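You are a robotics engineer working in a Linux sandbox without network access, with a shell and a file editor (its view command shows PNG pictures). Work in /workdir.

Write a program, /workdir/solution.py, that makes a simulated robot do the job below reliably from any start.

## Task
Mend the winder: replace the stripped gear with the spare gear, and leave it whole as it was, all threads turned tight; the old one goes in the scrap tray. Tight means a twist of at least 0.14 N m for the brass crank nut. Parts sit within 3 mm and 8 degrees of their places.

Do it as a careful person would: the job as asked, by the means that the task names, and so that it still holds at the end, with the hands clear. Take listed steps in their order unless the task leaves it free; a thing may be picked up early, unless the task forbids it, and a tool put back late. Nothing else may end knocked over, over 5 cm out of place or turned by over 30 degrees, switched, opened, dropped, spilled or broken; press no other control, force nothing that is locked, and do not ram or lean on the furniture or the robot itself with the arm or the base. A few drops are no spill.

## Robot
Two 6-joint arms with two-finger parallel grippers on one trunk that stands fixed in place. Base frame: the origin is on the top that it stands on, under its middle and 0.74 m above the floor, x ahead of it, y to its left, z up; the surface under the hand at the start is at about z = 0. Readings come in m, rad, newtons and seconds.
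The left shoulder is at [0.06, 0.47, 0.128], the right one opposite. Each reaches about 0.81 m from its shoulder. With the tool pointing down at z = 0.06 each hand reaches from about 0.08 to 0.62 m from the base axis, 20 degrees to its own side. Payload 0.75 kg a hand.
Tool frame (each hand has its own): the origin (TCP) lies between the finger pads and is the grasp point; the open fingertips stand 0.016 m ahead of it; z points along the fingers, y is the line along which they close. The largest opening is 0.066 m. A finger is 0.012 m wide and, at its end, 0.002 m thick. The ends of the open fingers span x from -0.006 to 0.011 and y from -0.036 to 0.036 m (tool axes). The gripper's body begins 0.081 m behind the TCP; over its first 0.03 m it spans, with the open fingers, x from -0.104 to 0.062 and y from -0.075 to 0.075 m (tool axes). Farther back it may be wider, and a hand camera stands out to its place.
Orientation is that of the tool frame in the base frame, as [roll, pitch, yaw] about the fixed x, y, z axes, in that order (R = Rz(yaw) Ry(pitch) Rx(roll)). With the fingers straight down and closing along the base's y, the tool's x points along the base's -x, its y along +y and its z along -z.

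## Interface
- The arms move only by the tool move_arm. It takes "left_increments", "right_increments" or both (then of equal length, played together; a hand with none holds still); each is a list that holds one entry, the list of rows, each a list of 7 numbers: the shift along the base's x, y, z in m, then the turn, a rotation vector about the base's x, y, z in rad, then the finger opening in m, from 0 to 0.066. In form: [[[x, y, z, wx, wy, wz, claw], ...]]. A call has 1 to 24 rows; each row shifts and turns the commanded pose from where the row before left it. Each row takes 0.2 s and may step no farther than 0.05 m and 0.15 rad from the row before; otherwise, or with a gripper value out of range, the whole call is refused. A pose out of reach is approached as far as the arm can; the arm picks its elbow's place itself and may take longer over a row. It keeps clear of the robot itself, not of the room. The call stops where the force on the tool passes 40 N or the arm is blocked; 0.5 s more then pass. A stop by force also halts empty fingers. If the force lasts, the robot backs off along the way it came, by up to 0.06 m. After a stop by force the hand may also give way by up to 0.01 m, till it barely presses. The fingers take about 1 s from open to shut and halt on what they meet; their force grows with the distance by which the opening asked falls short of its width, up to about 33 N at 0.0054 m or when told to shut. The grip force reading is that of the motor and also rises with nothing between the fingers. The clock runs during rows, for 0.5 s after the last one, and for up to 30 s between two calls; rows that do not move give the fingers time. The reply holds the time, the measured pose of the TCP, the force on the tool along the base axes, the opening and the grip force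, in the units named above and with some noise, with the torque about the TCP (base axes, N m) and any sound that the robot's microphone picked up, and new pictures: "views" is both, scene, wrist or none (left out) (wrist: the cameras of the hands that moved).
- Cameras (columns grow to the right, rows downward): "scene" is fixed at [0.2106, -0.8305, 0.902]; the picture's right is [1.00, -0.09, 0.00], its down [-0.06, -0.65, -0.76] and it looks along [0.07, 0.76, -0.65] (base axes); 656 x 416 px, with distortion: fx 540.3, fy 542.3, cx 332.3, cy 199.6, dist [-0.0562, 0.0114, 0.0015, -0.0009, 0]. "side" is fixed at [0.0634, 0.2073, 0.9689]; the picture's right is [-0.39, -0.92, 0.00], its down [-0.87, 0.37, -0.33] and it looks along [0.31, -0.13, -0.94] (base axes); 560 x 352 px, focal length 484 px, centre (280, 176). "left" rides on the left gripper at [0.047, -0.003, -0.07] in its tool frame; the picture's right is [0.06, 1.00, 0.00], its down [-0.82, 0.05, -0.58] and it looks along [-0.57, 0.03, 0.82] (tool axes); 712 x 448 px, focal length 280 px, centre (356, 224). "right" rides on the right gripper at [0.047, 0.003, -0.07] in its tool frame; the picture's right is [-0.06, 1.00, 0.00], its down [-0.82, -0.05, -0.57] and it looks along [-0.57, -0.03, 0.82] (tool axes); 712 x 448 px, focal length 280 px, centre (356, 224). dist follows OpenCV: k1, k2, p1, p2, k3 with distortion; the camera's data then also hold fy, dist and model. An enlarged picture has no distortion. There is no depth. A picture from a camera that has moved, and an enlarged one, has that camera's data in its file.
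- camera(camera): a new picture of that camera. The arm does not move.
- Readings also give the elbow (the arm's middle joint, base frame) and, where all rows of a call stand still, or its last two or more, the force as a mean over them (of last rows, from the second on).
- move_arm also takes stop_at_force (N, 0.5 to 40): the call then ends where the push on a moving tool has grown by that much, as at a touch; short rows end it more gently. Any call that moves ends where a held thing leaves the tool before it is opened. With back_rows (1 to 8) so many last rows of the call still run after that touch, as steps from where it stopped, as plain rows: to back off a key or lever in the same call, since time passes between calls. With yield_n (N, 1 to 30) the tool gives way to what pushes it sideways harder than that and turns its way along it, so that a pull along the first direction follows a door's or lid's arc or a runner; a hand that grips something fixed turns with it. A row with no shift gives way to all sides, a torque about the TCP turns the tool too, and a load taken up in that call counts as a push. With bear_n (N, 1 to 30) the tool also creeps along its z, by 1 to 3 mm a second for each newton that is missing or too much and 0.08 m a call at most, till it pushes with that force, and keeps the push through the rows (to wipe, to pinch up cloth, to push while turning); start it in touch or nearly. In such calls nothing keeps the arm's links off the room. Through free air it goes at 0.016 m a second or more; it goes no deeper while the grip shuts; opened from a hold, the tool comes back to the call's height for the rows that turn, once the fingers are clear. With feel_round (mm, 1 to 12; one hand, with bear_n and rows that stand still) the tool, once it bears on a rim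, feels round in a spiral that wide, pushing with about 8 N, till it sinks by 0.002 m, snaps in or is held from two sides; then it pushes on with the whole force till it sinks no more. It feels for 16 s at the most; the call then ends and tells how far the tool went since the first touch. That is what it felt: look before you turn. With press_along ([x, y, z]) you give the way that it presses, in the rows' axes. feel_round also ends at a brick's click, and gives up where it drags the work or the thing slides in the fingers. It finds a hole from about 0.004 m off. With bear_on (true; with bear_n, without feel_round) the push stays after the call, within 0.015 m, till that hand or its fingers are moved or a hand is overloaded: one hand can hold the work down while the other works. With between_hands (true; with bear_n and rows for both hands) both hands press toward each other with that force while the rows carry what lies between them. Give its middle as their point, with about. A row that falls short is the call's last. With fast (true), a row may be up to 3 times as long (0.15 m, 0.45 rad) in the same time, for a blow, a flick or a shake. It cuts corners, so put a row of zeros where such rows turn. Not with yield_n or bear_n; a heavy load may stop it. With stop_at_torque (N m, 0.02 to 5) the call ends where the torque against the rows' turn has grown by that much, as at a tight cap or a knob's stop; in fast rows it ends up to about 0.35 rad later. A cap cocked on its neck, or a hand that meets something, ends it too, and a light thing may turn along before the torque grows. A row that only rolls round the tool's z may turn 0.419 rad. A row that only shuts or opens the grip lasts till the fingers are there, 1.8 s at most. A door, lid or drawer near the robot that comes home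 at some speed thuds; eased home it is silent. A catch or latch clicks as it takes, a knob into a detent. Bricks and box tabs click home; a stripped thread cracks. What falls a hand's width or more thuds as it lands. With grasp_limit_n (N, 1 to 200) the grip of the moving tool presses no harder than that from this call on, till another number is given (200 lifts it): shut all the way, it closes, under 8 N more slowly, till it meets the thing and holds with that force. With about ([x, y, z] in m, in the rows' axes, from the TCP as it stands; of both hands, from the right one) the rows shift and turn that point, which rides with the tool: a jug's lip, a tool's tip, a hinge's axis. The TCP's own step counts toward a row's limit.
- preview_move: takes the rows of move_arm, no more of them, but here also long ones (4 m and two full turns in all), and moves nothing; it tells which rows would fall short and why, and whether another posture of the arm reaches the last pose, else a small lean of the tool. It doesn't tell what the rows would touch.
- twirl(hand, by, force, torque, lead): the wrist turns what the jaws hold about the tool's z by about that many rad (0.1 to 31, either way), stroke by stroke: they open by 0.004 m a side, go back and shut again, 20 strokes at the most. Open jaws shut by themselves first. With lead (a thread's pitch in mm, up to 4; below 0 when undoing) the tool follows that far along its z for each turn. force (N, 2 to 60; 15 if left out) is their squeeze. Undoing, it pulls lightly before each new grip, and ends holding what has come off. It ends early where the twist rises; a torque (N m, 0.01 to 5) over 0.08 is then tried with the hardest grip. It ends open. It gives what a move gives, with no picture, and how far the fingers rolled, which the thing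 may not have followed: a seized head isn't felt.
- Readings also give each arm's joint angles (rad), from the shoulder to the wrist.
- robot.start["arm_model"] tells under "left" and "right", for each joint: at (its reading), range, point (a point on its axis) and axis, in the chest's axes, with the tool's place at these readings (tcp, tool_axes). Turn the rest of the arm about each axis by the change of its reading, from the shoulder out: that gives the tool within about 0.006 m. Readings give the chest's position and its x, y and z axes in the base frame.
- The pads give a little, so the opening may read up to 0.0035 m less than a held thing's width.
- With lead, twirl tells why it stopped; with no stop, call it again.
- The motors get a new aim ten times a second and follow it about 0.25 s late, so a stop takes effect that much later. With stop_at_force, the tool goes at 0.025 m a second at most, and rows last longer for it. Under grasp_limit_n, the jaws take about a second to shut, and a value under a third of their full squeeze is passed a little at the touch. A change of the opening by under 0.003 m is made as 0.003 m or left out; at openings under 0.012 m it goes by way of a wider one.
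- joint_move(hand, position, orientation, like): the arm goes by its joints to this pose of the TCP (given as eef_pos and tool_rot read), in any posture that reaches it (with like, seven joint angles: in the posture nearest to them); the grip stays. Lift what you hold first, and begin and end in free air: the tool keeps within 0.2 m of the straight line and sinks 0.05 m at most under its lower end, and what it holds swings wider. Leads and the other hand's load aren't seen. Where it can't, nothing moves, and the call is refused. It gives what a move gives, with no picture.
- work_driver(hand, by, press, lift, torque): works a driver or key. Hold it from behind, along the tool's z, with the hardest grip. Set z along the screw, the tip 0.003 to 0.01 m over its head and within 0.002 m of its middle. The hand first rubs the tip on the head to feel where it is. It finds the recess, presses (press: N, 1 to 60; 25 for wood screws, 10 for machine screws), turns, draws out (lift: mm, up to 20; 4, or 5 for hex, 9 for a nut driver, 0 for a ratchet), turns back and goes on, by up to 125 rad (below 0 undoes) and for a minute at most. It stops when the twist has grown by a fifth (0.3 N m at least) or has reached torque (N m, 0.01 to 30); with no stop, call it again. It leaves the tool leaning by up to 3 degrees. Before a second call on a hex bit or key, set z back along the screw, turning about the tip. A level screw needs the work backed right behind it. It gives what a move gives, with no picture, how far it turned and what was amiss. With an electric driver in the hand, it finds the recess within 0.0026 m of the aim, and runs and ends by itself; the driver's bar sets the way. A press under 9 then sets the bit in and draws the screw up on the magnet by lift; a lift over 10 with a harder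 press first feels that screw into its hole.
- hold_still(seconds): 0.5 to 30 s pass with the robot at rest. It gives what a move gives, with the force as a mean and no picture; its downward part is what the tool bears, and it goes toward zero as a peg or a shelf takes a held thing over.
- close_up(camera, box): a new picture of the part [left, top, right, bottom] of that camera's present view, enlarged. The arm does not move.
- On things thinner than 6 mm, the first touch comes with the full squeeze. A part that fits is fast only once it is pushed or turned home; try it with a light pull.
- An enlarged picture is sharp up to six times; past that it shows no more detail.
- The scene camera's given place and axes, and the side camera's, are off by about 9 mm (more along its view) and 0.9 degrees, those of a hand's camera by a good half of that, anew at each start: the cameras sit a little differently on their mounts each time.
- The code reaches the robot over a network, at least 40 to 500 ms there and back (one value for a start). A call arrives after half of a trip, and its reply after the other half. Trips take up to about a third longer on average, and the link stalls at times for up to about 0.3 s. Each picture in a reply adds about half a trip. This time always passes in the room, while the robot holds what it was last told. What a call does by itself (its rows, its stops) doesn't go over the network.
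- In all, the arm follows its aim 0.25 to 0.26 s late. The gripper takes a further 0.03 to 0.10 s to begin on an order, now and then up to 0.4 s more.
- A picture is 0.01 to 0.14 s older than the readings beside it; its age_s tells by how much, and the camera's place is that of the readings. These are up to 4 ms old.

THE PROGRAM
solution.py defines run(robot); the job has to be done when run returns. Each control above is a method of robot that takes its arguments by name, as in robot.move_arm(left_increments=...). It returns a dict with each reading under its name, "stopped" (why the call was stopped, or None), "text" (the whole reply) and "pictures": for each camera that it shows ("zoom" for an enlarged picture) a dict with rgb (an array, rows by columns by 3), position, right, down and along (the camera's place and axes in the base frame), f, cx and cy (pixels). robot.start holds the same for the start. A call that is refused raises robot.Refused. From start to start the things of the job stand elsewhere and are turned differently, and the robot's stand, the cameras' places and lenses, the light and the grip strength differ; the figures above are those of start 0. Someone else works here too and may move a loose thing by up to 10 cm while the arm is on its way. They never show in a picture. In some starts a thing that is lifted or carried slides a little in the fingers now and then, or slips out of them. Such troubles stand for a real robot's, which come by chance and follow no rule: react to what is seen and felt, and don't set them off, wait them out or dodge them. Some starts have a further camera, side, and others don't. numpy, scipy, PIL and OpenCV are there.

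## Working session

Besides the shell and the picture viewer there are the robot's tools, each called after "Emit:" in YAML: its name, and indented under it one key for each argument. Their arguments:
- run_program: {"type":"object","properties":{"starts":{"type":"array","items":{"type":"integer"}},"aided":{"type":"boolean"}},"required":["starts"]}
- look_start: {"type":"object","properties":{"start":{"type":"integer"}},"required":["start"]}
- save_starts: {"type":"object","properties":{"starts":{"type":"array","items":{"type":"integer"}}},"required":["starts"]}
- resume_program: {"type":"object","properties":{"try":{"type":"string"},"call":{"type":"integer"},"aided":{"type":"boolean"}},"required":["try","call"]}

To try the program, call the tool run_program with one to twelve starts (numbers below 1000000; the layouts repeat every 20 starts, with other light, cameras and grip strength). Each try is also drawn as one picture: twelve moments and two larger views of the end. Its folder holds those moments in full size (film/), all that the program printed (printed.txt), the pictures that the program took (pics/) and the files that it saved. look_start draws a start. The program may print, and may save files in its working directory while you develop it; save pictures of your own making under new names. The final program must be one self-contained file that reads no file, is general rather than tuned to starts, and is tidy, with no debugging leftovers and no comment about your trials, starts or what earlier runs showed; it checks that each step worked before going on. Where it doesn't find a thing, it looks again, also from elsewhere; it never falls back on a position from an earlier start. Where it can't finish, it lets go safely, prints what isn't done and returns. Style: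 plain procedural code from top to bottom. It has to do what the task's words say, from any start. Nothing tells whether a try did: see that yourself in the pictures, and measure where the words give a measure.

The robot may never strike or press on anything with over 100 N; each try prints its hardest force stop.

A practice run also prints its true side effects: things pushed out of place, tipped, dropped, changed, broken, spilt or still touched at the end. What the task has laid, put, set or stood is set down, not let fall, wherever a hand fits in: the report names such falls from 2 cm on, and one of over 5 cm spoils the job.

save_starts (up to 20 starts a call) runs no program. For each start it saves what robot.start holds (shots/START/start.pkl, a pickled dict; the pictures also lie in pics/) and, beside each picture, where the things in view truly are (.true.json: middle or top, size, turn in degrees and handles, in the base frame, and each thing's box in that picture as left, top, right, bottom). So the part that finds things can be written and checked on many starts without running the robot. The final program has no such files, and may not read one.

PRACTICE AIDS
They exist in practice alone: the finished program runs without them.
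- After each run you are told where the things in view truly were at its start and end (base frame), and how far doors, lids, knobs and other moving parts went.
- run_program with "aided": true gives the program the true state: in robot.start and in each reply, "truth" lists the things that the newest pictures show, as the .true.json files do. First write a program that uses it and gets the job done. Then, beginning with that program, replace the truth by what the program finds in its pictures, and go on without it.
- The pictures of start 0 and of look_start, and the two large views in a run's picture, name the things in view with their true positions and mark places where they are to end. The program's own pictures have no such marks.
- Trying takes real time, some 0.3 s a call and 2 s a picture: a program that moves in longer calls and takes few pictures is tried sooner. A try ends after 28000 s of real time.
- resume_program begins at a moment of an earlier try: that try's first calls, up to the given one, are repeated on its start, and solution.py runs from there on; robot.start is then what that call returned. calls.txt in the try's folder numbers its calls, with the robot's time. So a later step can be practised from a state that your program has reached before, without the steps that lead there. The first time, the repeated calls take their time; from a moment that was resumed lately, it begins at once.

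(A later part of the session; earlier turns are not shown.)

Emit:
run_program:
  starts: [20,21,23,27,29,33,35,38]

```text
start 20: the program ran to its end; ended at 955 s after 392 calls; force stops 0; side effects: none; picture: runs/038_start20/film.png
truly, at the start (base frame, m): wool winder base middle [0.356, 0.108, 0.05], turned -68.0 degrees; large black gear middle [0.375, 0.062, 0.042], turned -68.0 degrees; spare gear middle [0.253, -0.133, 0.013], turned -105.0 degrees; red gear cover middle [0.361, 0.095, 0.033], turned -68.0 degrees; white winding cone middle [0.339, 0.149, 0.097], turned -68.0 degrees; red crank middle [0.38, 0.047, 0.071], turned -68.0 degrees; brass crank nut middle [0.375, 0.062, 0.076], turned -68.0 degrees; winder scrap top [0.424, -0.112, 0.004], turned -92.0 degrees; scrap tray middle [0.424, -0.112, 0.013], turned -92.0 degrees; yellow spares tray middle [0.253, -0.133, 0.007], turned -105.0 degrees; wool winder leaflet middle [0.606, 0.211, 0.133], turned -91.0 degrees; blue tray middle [0.33, 0.437, 0.007], turned -94.0 degrees; yellow t-shirt middle [0.3, -0.43, 0.04], its own corners (two of the hem, then the upper outer ends) [[0.287, -0.46, 0.012], [0.296, -0.402, 0.007], [0.271, -0.344, 0.006], [0.354, -0.48, 0.006]], the middle of its top edge [0.304, -0.387, 0.051], 17% lying open; red point tile middle [0.01, 0.31, 0.012], turned 131.0 degrees; yellow corner tile middle [0.01, 0.11, 0.012], turned -91.0 degrees; cream sewing basket middle [0.402, -0.422, 0.028], turned -90.0 degrees
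truly, at the end (base frame, m): wool winder base middle [0.356, 0.107, 0.05], turned -68.0 degrees; large black gear middle [0.375, 0.061, 0.042], turned -68.0 degrees; spare gear middle [0.253, -0.133, 0.013], turned -105.0 degrees; red gear cover middle [0.361, 0.094, 0.033], turned -68.0 degrees; white winding cone middle [0.34, 0.148, 0.097], turned -68.0 degrees; red crank middle [0.382, 0.042, 0.079], turned -68.0 degrees; brass crank nut middle [0.124, 0.187, 0.007], turned 85.0 degrees; winder scrap top [0.424, -0.112, 0.004], turned -92.0 degrees; wool winder leaflet middle [0.606, 0.211, 0.133], turned -91.0 degrees; yellow t-shirt middle [0.3, -0.43, 0.04], its own corners (two of the hem, then the upper outer ends) [[0.287, -0.46, 0.012], [0.296, -0.402, 0.007], [0.271, -0.344, 0.006], [0.354, -0.48, 0.006]], the middle of its top edge [0.304, -0.387, 0.051], 17% lying open; cream sewing basket middle [0.402, -0.422, 0.028], turned -90.0 degrees; blue tray middle [0.33, 0.437, 0.007], turned -94.0 degrees; pink t-shirt middle [0.503, -0.425, 0.037], its own corners (two of the hem, then the upper outer ends) [[0.459, -0.426, 0.006], [0.504, -0.439, 0.006], [0.553, -0.503, 0.006], [0.495, -0.322, 0.009]], the middle of its top edge [0.553, -0.396, 0.007], 20% lying open; scrap tray middle [0.424, -0.112, 0.013], turned -92.0 degrees; yellow spares tray middle [0.253, -0.133, 0.007], turned -105.0 degrees
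the nut has left the fingers; trying again
the crank has left the fingers; trying again
FAILED the crank cannot be found

start 21: the program ran to its end; ended at 1163 s after 420 calls; force stops 1, the hardest at 40 N; side effects: none; picture: runs/038_start21/film.png
truly, at the start (base frame, m): wool winder base middle [0.243, 0.13, 0.05], turned -111.0 degrees; large black gear middle [0.225, 0.083, 0.042], turned -111.0 degrees; spare gear middle [0.214, -0.132, 0.013], turned -72.0 degrees; red gear cover middle [0.238, 0.117, 0.033], turned -111.0 degrees; white winding cone middle [0.258, 0.171, 0.097], turned -111.0 degrees; red crank middle [0.22, 0.068, 0.071], turned -110.0 degrees; brass crank nut middle [0.225, 0.083, 0.076], turned -111.0 degrees; winder scrap top [0.468, -0.096, 0.004], turned -69.0 degrees; yellow spares tray middle [0.214, -0.132, 0.007], turned -72.0 degrees; scrap tray middle [0.468, -0.096, 0.013], turned -69.0 degrees; blue tray middle [0.319, 0.419, 0.007], turned -93.0 degrees; wool winder leaflet middle [0.607, 0.222, 0.133], turned -92.0 degrees; yellow corner tile middle [0.01, 0.11, 0.012], turned -91.0 degrees; red point tile middle [0.01, 0.31, 0.012], turned 131.0 degrees; yellow t-shirt middle [0.3, -0.43, 0.04], its own corners (two of the hem, then the upper outer ends) [[0.287, -0.46, 0.012], [0.296, -0.402, 0.007], [0.271, -0.344, 0.006], [0.354, -0.48, 0.006]], the middle of its top edge [0.304, -0.387, 0.051], 17% lying open
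truly, at the end (base frame, m): wool winder base middle [0.24, 0.131, 0.05], turned -112.0 degrees; large black gear middle [0.221, 0.084, 0.042], turned -112.0 degrees; spare gear middle [0.214, -0.132, 0.013], turned -72.0 degrees; red gear cover middle [0.235, 0.118, 0.033], turned -113.0 degrees; white winding cone middle [0.257, 0.171, 0.097], turned -112.0 degrees; red crank middle [0.284, 0.472, 0.024], turned -105.0 degrees; brass crank nut middle [0.295, 0.483, 0.028], turned 102.0 degrees; winder scrap top [0.468, -0.096, 0.004], turned -69.0 degrees; blue tray middle [0.321, 0.419, 0.007], turned -93.0 degrees; yellow spares tray middle [0.214, -0.132, 0.007], turned -72.0 degrees; yellow t-shirt middle [0.3, -0.43, 0.04], its own corners (two of the hem, then the upper outer ends) [[0.287, -0.46, 0.012], [0.296, -0.402, 0.007], [0.271, -0.344, 0.006], [0.354, -0.48, 0.006]], the middle of its top edge [0.304, -0.387, 0.051], 17% lying open; red point tile middle [0.01, 0.31, 0.012], turned 131.0 degrees; yellow corner tile middle [0.01, 0.11, 0.012], turned -91.0 degrees; cream sewing basket middle [0.402, -0.422, 0.028], turned -90.0 degrees
the nut has left the fingers; trying again
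the left arm was stopped: stopped in row 4 (left hand): the force on the tool passed its limit at 40 N (the readings are from after the stop); the commanded pose is now the measured one; trying again
the nut is not where it was; trying again
the fingers have missed the nut; trying again
the fingers have missed the nut; trying again
the crank is not where it was; trying again
the crank is not where it was; trying again
FAILED the crank cannot be found

start 23: the program ran to its end; ended at 522 s after 289 calls; force stops 0; side effects: none; picture: runs/038_start23/film.png
truly, at the start (base frame, m): wool winder base middle [0.332, 0.123, 0.05], turned -59.0 degrees; large black gear middle [0.357, 0.08, 0.042], turned -59.0 degrees; spare gear middle [0.254, -0.135, 0.013], turned -128.0 degrees; red gear cover middle [0.339, 0.111, 0.033], turned -59.0 degrees; white winding cone middle [0.309, 0.161, 0.097], turned -59.0 degrees; red crank middle [0.365, 0.067, 0.071], turned -59.0 degrees; brass crank nut middle [0.357, 0.08, 0.076], turned -59.0 degrees; winder scrap top [0.425, -0.094, 0.004], turned -76.0 degrees; yellow spares tray middle [0.254, -0.135, 0.007], turned -128.0 degrees; scrap tray middle [0.425, -0.094, 0.013], turned -76.0 degrees; wool winder leaflet middle [0.608, 0.159, 0.133], turned -89.0 degrees; yellow corner tile middle [0.01, 0.11, 0.012], turned -91.0 degrees; blue tray middle [0.337, 0.455, 0.007], turned -89.0 degrees; red point tile middle [0.01, 0.31, 0.012], turned 131.0 degrees; yellow t-shirt middle [0.3, -0.429, 0.04], its own corners (two of the hem, then the upper outer ends) [[0.287, -0.46, 0.012], [0.297, -0.402, 0.007], [0.271, -0.344, 0.006], [0.354, -0.48, 0.006]], the middle of its top edge [0.304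, -0.387, 0.051], 17% lying open
truly, at the end (base frame, m): wool winder base middle [0.332, 0.123, 0.05], turned -59.0 degrees; large black gear middle [0.357, 0.08, 0.042], turned -59.0 degrees; spare gear middle [0.254, -0.135, 0.013], turned -128.0 degrees; red gear cover middle [0.322, 0.422, 0.022], turned -180.0 degrees; white winding cone middle [0.187, 0.046, 0.045], turned -31.0 degrees; red crank middle [0.114, 0.158, 0.019], turned -150.0 degrees; brass crank nut middle [0.323, 0.529, 0.012], turned 144.0 degrees; stripped gear middle [0.426, -0.093, 0.012], turned 45.0 degrees; winder scrap top [0.425, -0.094, 0.004], turned -76.0 degrees; scrap tray middle [0.425, -0.094, 0.013], turned -76.0 degrees; yellow spares tray middle [0.254, -0.135, 0.007], turned -128.0 degrees; blue tray middle [0.337, 0.455, 0.007], turned -89.0 degrees; wool winder leaflet middle [0.608, 0.159, 0.133], turned -89.0 degrees; cream sewing basket middle [0.402, -0.422, 0.028], turned -90.0 degrees; pink t-shirt middle [0.503, -0.425, 0.037], its own corners (two of the hem, then the upper outer ends) [[0.459, -0.425, 0.006], [0.504, -0.438, 0.006], [0.554, -0.502, 0.006], [0.496, -0.322, 0.009]], the middle of its top edge [0.553, -0.396, 0.007], 20% lying open; yellow t-shirt middle [0.3, -0.429, 0.04], its own corners (two of the hem, then the upper outer ends) [[0.287, -0.46, 0.012], [0.297, -0.402, 0.007], [0.271, -0.344, 0.006], [0.354, -0.48, 0.006]], the middle of its top edge [0.304, -0.387, 0.051], 17% lying open
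truly, parts that move: pink mailer front wall turns from 90 (shut) to 0 (open) degrees: 0 at the start, 0 to 0 on the way, 0 at the end; pink mailer right front ear turns from 90 (shut) to 0 (open) degrees: -0 at the start, -0 to -0 on the way, -0 at the end
the stripped gear has left the fingers; trying again
five steps done

start 27: the program ran to its end; ended at 1313 s after 490 calls; force stops 0; side effects: none; picture: runs/038_start27/film.png
truly, at the start (base frame, m): wool winder base middle [0.214, -0.082, 0.05], turned -135.0 degrees; large black gear middle [0.178, -0.117, 0.042], turned -135.0 degrees; spare gear middle [0.237, -0.295, 0.013], turned -98.0 degrees; red gear cover middle [0.204, -0.092, 0.033], turned -135.0 degrees; white winding cone middle [0.245, -0.051, 0.097], turned -135.0 degrees; red crank middle [0.167, -0.128, 0.071], turned -135.0 degrees; brass crank nut middle [0.178, -0.117, 0.076], turned -135.0 degrees; winder scrap top [0.423, -0.324, 0.004], turned -85.0 degrees; scrap tray middle [0.423, -0.324, 0.013], turned -85.0 degrees; yellow t-shirt middle [0.301, -0.629, 0.04], its own corners (two of the hem, then the upper outer ends) [[0.287, -0.66, 0.012], [0.297, -0.602, 0.007], [0.271, -0.544, 0.006], [0.354, -0.68, 0.006]], the middle of its top edge [0.304, -0.587, 0.051], 17% lying open; yellow spares tray middle [0.237, -0.295, 0.007], turned -98.0 degrees; cream sewing basket middle [0.402, -0.622, 0.028], turned -90.0 degrees; pink t-shirt middle [0.503, -0.625, 0.037], its own corners (two of the hem, then the upper outer ends) [[0.459, -0.625, 0.006], [0.504, -0.638, 0.006], [0.554, -0.702, 0.006], [0.496, -0.522, 0.009]], the middle of its top edge [0.553, -0.596, 0.007], 20% lying open; blue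 tray middle [0.309, 0.256, 0.007], turned -105.0 degrees
truly, at the end (base frame, m): wool winder base middle [0.213, -0.083, 0.05], turned -135.0 degrees; large black gear middle [0.178, -0.119, 0.042], turned -135.0 degrees; spare gear middle [0.237, -0.295, 0.013], turned -98.0 degrees; red gear cover middle [0.203, -0.093, 0.033], turned -135.0 degrees; white winding cone middle [0.244, -0.052, 0.097], turned -135.0 degrees; red crank middle [0.148, 0.071, 0.019], turned 60.0 degrees; brass crank nut middle [0.11, -0.017, 0.007], turned -131.0 degrees; winder scrap top [0.423, -0.324, 0.004], turned -85.0 degrees; wool winder leaflet middle [0.606, -0.031, 0.133], turned -90.0 degrees; blue tray middle [0.309, 0.256, 0.007], turned -105.0 degrees; yellow t-shirt middle [0.3, -0.63, 0.04], its own corners (two of the hem, then the upper outer ends) [[0.286, -0.661, 0.012], [0.296, -0.603, 0.007], [0.271, -0.545, 0.006], [0.353, -0.682, 0.006]], the middle of its top edge [0.304, -0.588, 0.051], 17% lying open; yellow spares tray middle [0.237, -0.295, 0.007], turned -98.0 degrees; scrap tray middle [0.423, -0.324, 0.013], turned -85.0 degrees; cream sewing basket middle [0.402, -0.624, 0.028], turned -90.0 degrees; pink t-shirt middle [0.503, -0.627, 0.037], its own corners (two of the hem, then the upper outer ends) [[0.458, -0.627, 0.006], [0.504, -0.641, 0.006], [0.553, -0.705, 0.006], [0.496, -0.524, 0.009]], the middle of its top edge [0.553, -0.598, 0.007], 20% lying open; red point tile middle [0.01, 0.11, 0.012], turned 131.0 degrees
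the nut has left the fingers; trying again
the nut has swung in the fingers; trying again
the nut has swung in the fingers; trying again
the nut lay askew in the fingers; trying again
the crank is not where it was; trying again
the cone has left the fingers; trying again
FAILED the cone cannot be found

start 29: the program ran to its end; ended at 753 s after 365 calls; force stops 0; side effects: none; picture: runs/038_start29/film.png
truly, at the start (base frame, m): wool winder base middle [0.372, 0.129, 0.05], turned -78.0 degrees; large black gear middle [0.383, 0.08, 0.042], turned -78.0 degrees; spare gear middle [0.231, -0.1, 0.013], turned -128.0 degrees; red gear cover middle [0.375, 0.115, 0.033], turned -78.0 degrees; white winding cone middle [0.363, 0.172, 0.097], turned -78.0 degrees; red crank middle [0.386, 0.065, 0.071], turned -78.0 degrees; brass crank nut middle [0.383, 0.08, 0.076], turned -78.0 degrees; winder scrap top [0.423, -0.117, 0.004], turned -87.0 degrees; scrap tray middle [0.423, -0.117, 0.013], turned -87.0 degrees; yellow spares tray middle [0.231, -0.1, 0.007], turned -128.0 degrees; blue tray middle [0.312, 0.408, 0.007], turned -97.0 degrees; wool winder leaflet middle [0.595, 0.141, 0.133], turned -88.0 degrees; yellow t-shirt middle [0.3, -0.429, 0.04], its own corners (two of the hem, then the upper outer ends) [[0.287, -0.46, 0.012], [0.297, -0.402, 0.007], [0.271, -0.344, 0.006], [0.354, -0.48, 0.006]], the middle of its top edge [0.304, -0.387, 0.051], 17% lying open; red point tile middle [0.01, 0.31, 0.012], turned 131.0 degrees; yellow corner tile middle [0.01, 0.11, 0.012], turned -91.0 degrees; cream sewing basket middle [0.402, -0.422, 0.028], turned -90.0 degrees
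truly, at the end (base frame, m): wool winder base middle [0.371, 0.128, 0.05], turned -78.0 degrees; large black gear middle [0.382, 0.079, 0.042], turned -76.0 degrees; spindle pinion middle [0.362, 0.171, 0.041], turned -78.0 degrees; spare gear middle [0.231, -0.1, 0.013], turned -128.0 degrees; red gear cover middle [0.325, 0.38, 0.022], turned -180.0 degrees; white winding cone middle [0.218, 0.093, 0.045], turned -30.0 degrees; red crank middle [0.12, 0.184, 0.019], turned 60.0 degrees; brass crank nut middle [0.295, 0.485, 0.012], turned -126.0 degrees; stripped gear middle [0.424, -0.118, 0.012], turned 34.0 degrees; winder scrap top [0.423, -0.118, 0.004], turned -87.0 degrees; scrap tray middle [0.423, -0.118, 0.013], turned -87.0 degrees; yellow spares tray middle [0.231, -0.1, 0.007], turned -128.0 degrees; blue tray middle [0.312, 0.408, 0.007], turned -97.0 degrees; wool winder leaflet middle [0.595, 0.141, 0.133], turned -88.0 degrees; cream sewing basket middle [0.402, -0.422, 0.028], turned -90.0 degrees; pink t-shirt middle [0.503, -0.425, 0.037], its own corners (two of the hem, then the upper outer ends) [[0.459, -0.425, 0.006], [0.504, -0.438, 0.006], [0.554, -0.502, 0.006], [0.496, -0.322, 0.009]], the middle of its top edge [0.553, -0.396, 0.007], 20% lying open
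the crank has left the fingers; trying again
the crank lay askew in the fingers; trying again
five steps done

start 33: the program ran to its end; ended at 775 s after 384 calls; force stops 0; side effects: none; picture: runs/038_start33/film.png
truly, at the start (base frame, m): wool winder base middle [0.223, 0.1, 0.05], turned -78.0 degrees; large black gear middle [0.233, 0.051, 0.042], turned -78.0 degrees; spare gear middle [0.212, -0.111, 0.013], turned -64.0 degrees; red gear cover middle [0.226, 0.086, 0.033], turned -78.0 degrees; white winding cone middle [0.214, 0.143, 0.097], turned -78.0 degrees; red crank middle [0.236, 0.036, 0.071], turned -78.0 degrees; brass crank nut middle [0.233, 0.051, 0.076], turned -78.0 degrees; winder scrap top [0.426, -0.132, 0.004], turned -78.0 degrees; scrap tray middle [0.426, -0.132, 0.013], turned -78.0 degrees; yellow spares tray middle [0.212, -0.111, 0.007], turned -64.0 degrees; blue tray middle [0.339, 0.419, 0.007], turned -85.0 degrees; wool winder leaflet middle [0.61, 0.13, 0.133], turned -90.0 degrees; red point tile middle [0.01, 0.31, 0.012], turned 131.0 degrees; yellow t-shirt middle [0.3, -0.43, 0.04], its own corners (two of the hem, then the upper outer ends) [[0.287, -0.46, 0.012], [0.296, -0.402, 0.007], [0.271, -0.344, 0.006], [0.354, -0.48, 0.006]], the middle of its top edge [0.304, -0.387, 0.051], 17% lying open; cream sewing basket middle [0.402, -0.422, 0.028], turned -90.0 degrees; yellow corner tile middle [0.01, 0.11, 0.012], turned -91.0 degrees
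truly, at the end (base frame, m): wool winder base middle [0.222, 0.1, 0.05], turned -77.0 degrees; large black gear middle [0.233, 0.051, 0.042], turned -78.0 degrees; spindle pinion middle [0.212, 0.143, 0.041], turned -77.0 degrees; spare gear middle [0.212, -0.111, 0.013], turned -64.0 degrees; red gear cover middle [0.338, 0.395, 0.022], turned -180.0 degrees; white winding cone middle [0.367, 0.169, 0.045], turned 0.0 degrees; red crank middle [0.103, 0.052, 0.019], turned -60.0 degrees; brass crank nut middle [0.411, 0.498, 0.012], turned 90.0 degrees; stripped gear middle [0.427, -0.131, 0.012], turned 42.0 degrees; winder scrap top [0.426, -0.132, 0.004], turned -78.0 degrees; scrap tray middle [0.426, -0.132, 0.013], turned -78.0 degrees; yellow spares tray middle [0.212, -0.111, 0.007], turned -64.0 degrees; blue tray middle [0.339, 0.419, 0.007], turned -85.0 degrees; cream sewing basket middle [0.402, -0.422, 0.028], turned -90.0 degrees; pink t-shirt middle [0.503, -0.425, 0.037], its own corners (two of the hem, then the upper outer ends) [[0.459, -0.426, 0.006], [0.504, -0.439, 0.006], [0.553, -0.503, 0.006], [0.495, -0.322, 0.009]], the middle of its top edge [0.553, -0.396, 0.007], 20% lying open; wool winder leaflet middle [0.61, 0.13, 0.133], turned -90.0 degrees
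the nut has left the fingers; trying again
the crank has left the fingers; trying again
five steps done

start 35: the program ran to its end; ended at 1706 s after 702 calls; force stops 1, the hardest at 42 N; side effects: none; picture: runs/038_start35/film.png
truly, at the start (base frame, m): wool winder base middle [0.31, -0.099, 0.05], turned -137.0 degrees; large black gear middle [0.274, -0.133, 0.042], turned -137.0 degrees; spare gear middle [0.219, -0.315, 0.013], turned -92.0 degrees; red gear cover middle [0.3, -0.109, 0.033], turned -137.0 degrees; white winding cone middle [0.342, -0.069, 0.097], turned -137.0 degrees; red crank middle [0.262, -0.144, 0.071], turned -137.0 degrees; brass crank nut middle [0.274, -0.133, 0.076], turned -137.0 degrees; winder scrap top [0.443, -0.296, 0.004], turned -92.0 degrees; yellow spares tray middle [0.219, -0.315, 0.007], turned -92.0 degrees; scrap tray middle [0.443, -0.296, 0.013], turned -92.0 degrees; blue tray middle [0.312, 0.252, 0.007], turned -75.0 degrees; yellow t-shirt middle [0.301, -0.629, 0.04], its own corners (two of the hem, then the upper outer ends) [[0.287, -0.66, 0.012], [0.297, -0.602, 0.007], [0.271, -0.544, 0.006], [0.354, -0.68, 0.006]], the middle of its top edge [0.304, -0.587, 0.051], 17% lying open
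truly, at the end (base frame, m): wool winder base middle [0.309, -0.1, 0.05], turned -137.0 degrees; large black gear middle [0.273, -0.134, 0.042], turned -137.0 degrees; spare gear middle [0.219, -0.315, 0.013], turned -92.0 degrees; red gear cover middle [0.299, -0.108, 0.033], turned -136.0 degrees; white winding cone middle [0.341, -0.069, 0.097], turned -136.0 degrees; red crank middle [0.341, -0.42, 0.019], turned -120.0 degrees; brass crank nut middle [0.333, -0.257, 0.007], turned 18.0 degrees; winder scrap top [0.443, -0.296, 0.004], turned -92.0 degrees; blue tray middle [0.312, 0.252, 0.007], turned -75.0 degrees; yellow spares tray middle [0.219, -0.315, 0.007], turned -92.0 degrees; wool winder leaflet middle [0.61, -0.07, 0.133], turned -90.0 degrees; yellow t-shirt middle [0.3, -0.647, 0.039], its own corners (two of the hem, then the upper outer ends) [[0.286, -0.678, 0.012], [0.295, -0.62, 0.007], [0.269, -0.562, 0.006], [0.353, -0.698, 0.006]], the middle of its top edge [0.303, -0.604, 0.049], 17% lying open; cream sewing basket middle [0.401, -0.643, 0.028], turned -89.0 degrees; scrap tray middle [0.443, -0.296, 0.013], turned -92.0 degrees; pink t-shirt middle [0.502, -0.641, 0.036], its own corners (two of the hem, then the upper outer ends) [[0.458, -0.642, 0.006], [0.503, -0.654, 0.006], [0.553, -0.718, 0.006], [0.494, -0.538, 0.009]], the middle of its top edge [0.552, -0.611, 0.007], 20% lying open; red point tile middle [0.01, 0.11, 0.012], turned 131.0 degrees
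the nut has left the fingers; trying again
the nut has swung in the fingers; trying again
the nut has swung in the fingers; trying again
the nut lay askew in the fingers; trying again
something is in the way of the right hand; trying again
the right arm was stopped: stopped in row 3 (right hand): the force on the tool passed its limit at 42 N (the readings are from after the stop); the commanded pose is now the measured one; trying again
the nut is not where it was; trying again
the nut lay askew in the fingers; trying again
the nut lay askew in the fingers; trying again
the crank is not where it was; trying again
the crank lay askew in the fingers; trying again
the crank lay askew in the fingers; trying again
the cone has left the fingers; trying again
FAILED the cone cannot be found

start 38: the program ran to its end; ended at 907 s after 405 calls; force stops 0; side effects: none; picture: runs/038_start38/film.png
truly, at the start (base frame, m): wool winder base middle [0.305, 0.093, 0.05], turned -84.0 degrees; large black gear middle [0.31, 0.043, 0.042], turned -84.0 degrees; spindle pinion middle [0.301, 0.136, 0.041], turned -84.0 degrees; spare gear middle [0.266, -0.119, 0.013], turned -104.0 degrees; red gear cover middle [0.307, 0.079, 0.033], turned -84.0 degrees; white winding cone middle [0.301, 0.136, 0.097], turned -84.0 degrees; red crank middle [0.312, 0.027, 0.071], turned -84.0 degrees; brass crank nut middle [0.31, 0.043, 0.076], turned -84.0 degrees; winder scrap top [0.41, -0.106, 0.004], turned -84.0 degrees; yellow spares tray middle [0.266, -0.119, 0.007], turned -104.0 degrees; scrap tray middle [0.41, -0.106, 0.013], turned -84.0 degrees; blue tray middle [0.346, 0.457, 0.007], turned -91.0 degrees; wool winder leaflet middle [0.6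, 0.084, 0.133], turned -92.0 degrees; red point tile middle [0.01, 0.31, 0.012], turned 131.0 degrees; yellow corner tile middle [0.01, 0.11, 0.012], turned -91.0 degrees; yellow t-shirt middle [0.3, -0.429, 0.04], its own corners (two of the hem, then the upper outer ends) [[0.287, -0.46, 0.012], [0.297, -0.402, 0.007], [0.271, -0.344, 0.006], [0.354, -0.48, 0.006]], the middle of its top edge [0.304, -0.387, 0.051], 17% lying open
truly, at the end (base frame, m): wool winder base middle [0.304, 0.092, 0.05], turned -85.0 degrees; large black gear middle [0.309, 0.043, 0.042], turned -82.0 degrees; spindle pinion middle [0.3, 0.136, 0.041], turned -85.0 degrees; spare gear middle [0.266, -0.119, 0.013], turned -104.0 degrees; red gear cover middle [0.337, 0.42, 0.022], turned -180.0 degrees; white winding cone middle [0.14, 0.059, 0.045], turned -60.0 degrees; red crank middle [0.11, 0.203, 0.019], turned -150.0 degrees; brass crank nut middle [0.32, 0.526, 0.012], turned -121.0 degrees; stripped gear middle [0.41, -0.107, 0.012], turned 70.0 degrees; winder scrap top [0.41, -0.106, 0.004], turned -84.0 degrees; scrap tray middle [0.41, -0.106, 0.013], turned -84.0 degrees; yellow spares tray middle [0.266, -0.119, 0.007], turned -104.0 degrees; wool winder leaflet middle [0.6, 0.084, 0.133], turned -92.0 degrees; blue tray middle [0.346, 0.457, 0.007], turned -91.0 degrees; cream sewing basket middle [0.402, -0.422, 0.028], turned -90.0 degrees; pink t-shirt middle [0.503, -0.425, 0.037], its own corners (two of the hem, then the upper outer ends) [[0.459, -0.425, 0.006], [0.504, -0.438, 0.006], [0.554, -0.502, 0.006], [0.496, -0.322, 0.009]], the middle of its top edge [0.553, -0.396, 0.007], 20% lying open
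the crank has left the fingers; trying again
the stripped gear has left the fingers; trying again
the stripped gear is not where it was; trying again
five steps done
```

```bash
cd /workdir
for s in 27 35; do grep -A9 "DROP cone" runs/038_start$s/out.txt | cut -c1-230; done; grep -A9 "DROP crank" runs/038_start20/out.txt | cut -c1-230
```

```text
349 v113 DROP cone [-42.1 0.5 86.4 | -0.0 -0.1 -0.2] base [213.5 -84.9 0.0 | 0.0 -0.0 -134.7]
350 v113 MISHAP the cone has left the fingers
359 v116 look_for cone 0 [244.4 -55.3 87.5 | 0.2 -0.0 -134.7]
359 v116   upright 0.26 [169.8 -103.9 2.5 | 0.0 0.0 -134.7]
359 v116   place [240. -65.  54.] 0.291
359 v116   place [235. 110.  84.] 0.09
359 v116   place [475.  75.  84.] 0.054
368 v122   poses [(226, '[256.3 -32.5 44.1 | 130.9 1.3 151.1]'), (221, '[228.3 -40.9 51.6 | -157.4 36.9 -18.9]'), (221, '[230.2 -39.2 54.5 | 137.6 16.7 -133.4]')]
368 v122   fits [(np.float64(0.08), 0.08, '[240.2 -64.1 35.4 | 0.5 -0.5 -0.0]'), (np.float64(0.08), 0.08, '[240.3 -64.1 35.3 | -0.7 -0.2 120.0]'), (np.float64(0.07), 0.07, '[240.1 -64.0 35.1 | 0.1 0.7 -120.0]')]
368 v122   fits [(np.float64(0.03), 0.08, '[240.1 -63.1 35.5 | 1.3 1.1 -60.0]'), (np.float64(0.02), 0.07, '[240.0 -63.5 35.1 | -0.4 -1.1 90.0]'), (np.float64(-0.01), 0.08, '[240.2 -63.1 35.3 | -1.5 0.6 180.0]')]
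564 v181 DROP cone [-45.8 -0.3 86.3 | -0.1 0.0 0.1] base [310.6 -101.7 0.0 | 0.0 -0.0 -136.6]
565 v181 MISHAP the cone has left the fingers
574 v184 look_for cone 0 [343.8 -70.2 86.2 | -0.1 0.0 -136.5]
574 v184   upright 0.19 [464.9 -197.9 2.5 | -0.0 0.0 -136.5]
574 v184   place [330. -70.  49.] 0.255
574 v184   place [490. -55.  74.] 0.121
574 v184   place [365. 105.  84.] 0.08
583 v190   poses [(210, '[328.7 -55.8 52.2 | -146.1 36.6 -14.4]'), (210, '[335.1 -54.0 57.9 | -132.7 1.9 12.7]'), (209, '[326.5 -58.2 51.4 | -140.3 -28.3 63.7]')]
583 v190   fits [(np.float64(0.15), 0.17, '[346.9 -81.5 79.1 | -143.9 -27.9 64.1]'), (np.float64(0.09), 0.18, '[464.5 -197.5 3.4 | 0.9 0.4 -136.5]'), (np.float64(0.07), 0.07, '[331.1 -69.0 37.3 | -0.1 0.7 180.0]')]
583 v190   fits [(np.float64(-0.29), 0.21, '[347.4 -80.2 78.3 | 145.6 27.3 -115.4]'), (np.float64(-0.29), 0.21, '[347.4 -80.2 78.3 | 145.6 27.3 -115.4]'), (np.float64(-0.29), 0.21, '[347.5 -80.2 78.2 | 147.8 -30.4 172.2]')]
246 v54 DROP crank [49.7 -0.4 137.6 | -0.2 0.3 0.9] base [356.9 110.2 -0.0 | -0.0 0.0 -68.1]
247 v54 MISHAP the crank has left the fingers
256 v57 look_for crank 0 [375.4 63.4 140.6 | 0.0 0.2 -67.0]
256 v57   upright 0.26 [354.6 33.5 2.5 | 0.0 0.0 57.8]
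256 v57   place [375.  65.  59.] 0.103
256 v57   place [510.  95.  74.] 0.03
256 v57   place [390.  15.  74.] 0.015
265 v63   poses [(64, '[379.8 50.6 64.0 | -159.9 -56.7 -78.5]'), (64, '[382.5 49.8 64.0 | -146.9 -58.1 -90.7]'), (64, '[379.3 49.2 62.3 | -166.7 -54.8 -71.5]')]
265 v63   fits [(np.float64(0.27), 0.27, '[367.3 66.1 55.2 | -178.0 -63.2 -61.5]'), (np.float64(0.26), 0.26, '[366.5 67.7 56.6 | -178.3 -60.6 -61.1]'), (np.float64(0.23), 0.23, '[372.0 69.6 57.0 | -165.2 -60.2 -77.8]')]
265 v63   fits [(np.float64(0.25), 0.25, '[370.2 67.3 54.9 | -176.1 -62.8 -66.8]'), (np.float64(0.23), 0.23, '[354.2 54.2 55.6 | 133.6 -55.7 -5.4]'), (np.float64(0.2), 0.2, '[389.0 32.0 75.9 | -22.2 66.8 99.8]')]
```

```bash
cd /workdir; grep -E "DROP|FOUND|MISHAP|look_for|grasp |set_down|==|width|hold " runs/038_start21/out.txt | cut -c1-175
```

```text
22 v8 == take the nut off sim 46 wall 131
143 v24 width nut 28.3
145 v26 hold nut [1.7 -0.1 3.8 | -180.0 0.0 133.6]
146 v26 DROP nut [49.3 0.5 99.9 | 0.2 -0.2 0.3] base [238.5 133.2 -0.0 | -0.0 0.0 -111.4]
147 v26 MISHAP the nut has left the fingers
156 v29 look_for nut 0 [220.7 86.3 101.7 | 0.3 -0.4 -111.0]
165 v35 FOUND nut bench [245.4 35.9 16.1 | 175.3 -0.7 -110.9] in base [88.0 42.0 16.1 | 175.3 -0.7 0.5]
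165 v35 grasp left nut 35.3 [0.7 2.8 7.9 | 0.0 -43.6 -105.0] [241.9 36.4 8.5 | -179.2 48.4 -5.4]
173 v37 MISHAP the left arm was stopped: stopped in row 4 (left hand): the force on the tool passed its limit at 40 N (the readings are from after the stop); the commanded pos
174 v37 grasp left nut 35.4 [-0.1 -0.5 14.2 | -0.0 31.6 82.5] [241.5 36.8 2.5 | -179.9 -36.4 166.6]
180 v39 MISHAP the nut is not where it was
188 v42 look_for nut 0 [242.2 36.7 16.7 | 175.3 -0.7 -110.8]
197 v48 FOUND nut bench [220.7 85.3 40.8 | 6.3 1.0 -149.8] in base [51.1 0.9 40.8 | 6.3 1.0 -38.4]
197 v48 grasp left nut 4.4 [0.8 1.3 4.0 | 180.0 0.0 -120.0] [220.4 84.1 44.9 | 176.0 5.0 89.9]
206 v50 width nut 25.2
206 v50 MISHAP the fingers have missed the nut
208 v50 grasp left nut 6.1 [1.3 0.7 4.0 | -180.0 0.0 -150.0] [219.9 83.6 43.9 | 173.9 2.2 61.1]
219 v52 width nut 25.3
219 v52 MISHAP the fingers have missed the nut
221 v52 grasp left nut 11.1 [-2.0 -2.6 5.4 | 180.0 4.0 52.5] [220.4 88.7 44.1 | -175.2 -0.5 -96.6]
231 v54 width nut 25.6
233 v56 hold nut [3.5 0.4 5.3 | -176.8 2.5 52.3]
239 v58 check_hold nut 0.22 0.39 False [3.4 -0.3 7.7 | -0.1 16.4 0.0]
240 v58 set_down nut [290.0 490.0 5.0 | 0.0 0.0 -150.0] 3.6
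245 v58 == take the crank off sim 540 wall 886
245 v58 grasp left crank 2.6 [1.5 0.0 3.2 | 180.0 0.0 180.0] [219.6 85.2 55.5 | -180.0 -0.0 68.8]
251 v60 MISHAP the crank is not where it was
259 v63 look_for crank 0 [218.6 88.2 52.3 | -0.0 0.0 -113.1]
268 v69 FOUND crank bench [198.6 118.0 -0.0 | 0.0 0.0 -55.3] in base [30.0 -29.6 0.0 | -0.0 -0.0 57.8]
268 v69 grasp left crank 19.6 [36.8 -2.4 23.0 | 180.0 0.0 127.5] [217.7 86.4 23.0 | 180.0 0.0 72.2]
272 v71 MISHAP the crank is not where it was
280 v74 look_for crank 0 [198.6 118.0 0.0 | 0.0 0.0 -55.3]
330 v100 look_for crank 1 [198.6 118.0 0.0 | 0.0 0.0 -55.3]
385 v126 look_for crank 2 [198.6 118.0 0.0 | 0.0 0.0 -55.3]
    look_for(shop, shop.lost)
  File "solution.py", line 1350, in look_for
420 v144 == end sim 1162 wall 1989
```

```bash
cd /workdir; ls dev; wc -l dev/p*.py
```

```text
W18.pkl
__pycache__
an1.py
an10.py
an11.py
an12.py
an13.py
an14.py
an15.py
an16.py
an17.py
an18.py
an19.py
an2.py
an20.py
an21.py
an22.py
an23.py
an24.py
an25.py
an26.py
an27.py
an28.py
an29.py
an3.py
an30.py
an31.py
an32.py
an33.py
an34.py
an35.py
an36.py
an37.py
an38.py
an39.py
an4.py
an40.py
an41.py
an42.py
an5.py
an6.py
an7.py
an8.py
an9.py
build.py
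c1.py
c2.py
calls.py
dbg.py
e1.py
e2.py
ed.py
ed1.py
ed2.py
ed3.py
ed4.py
f1.py
f2.py
f3.py
f4.py
g1.py
g2.py
g3.py
g4.py
g5.py
g6.py
grid.py
kin.py
lg.sh
lint.py
mkres.py
mm.py
ov.py
p1_geom.py
p2_arm.py
p3_model.py
p3_old.py
p4_parts.py
p5_room.py
p6_handle.py
p7_job.py
rec.py
shapes0.py
shapes1.py
util.py
vw.py
x1.py
x2.py
x3.py
x4.py
x5.py
x6.py
xlib.py
xp.py
  321 dev/p1_geom.py
  315 dev/p2_arm.py
  242 dev/p3_model.py
  138 dev/p3_old.py
   73 dev/p4_parts.py
  180 dev/p5_room.py
  547 dev/p6_handle.py
  191 dev/p7_job.py
 2007 total
```

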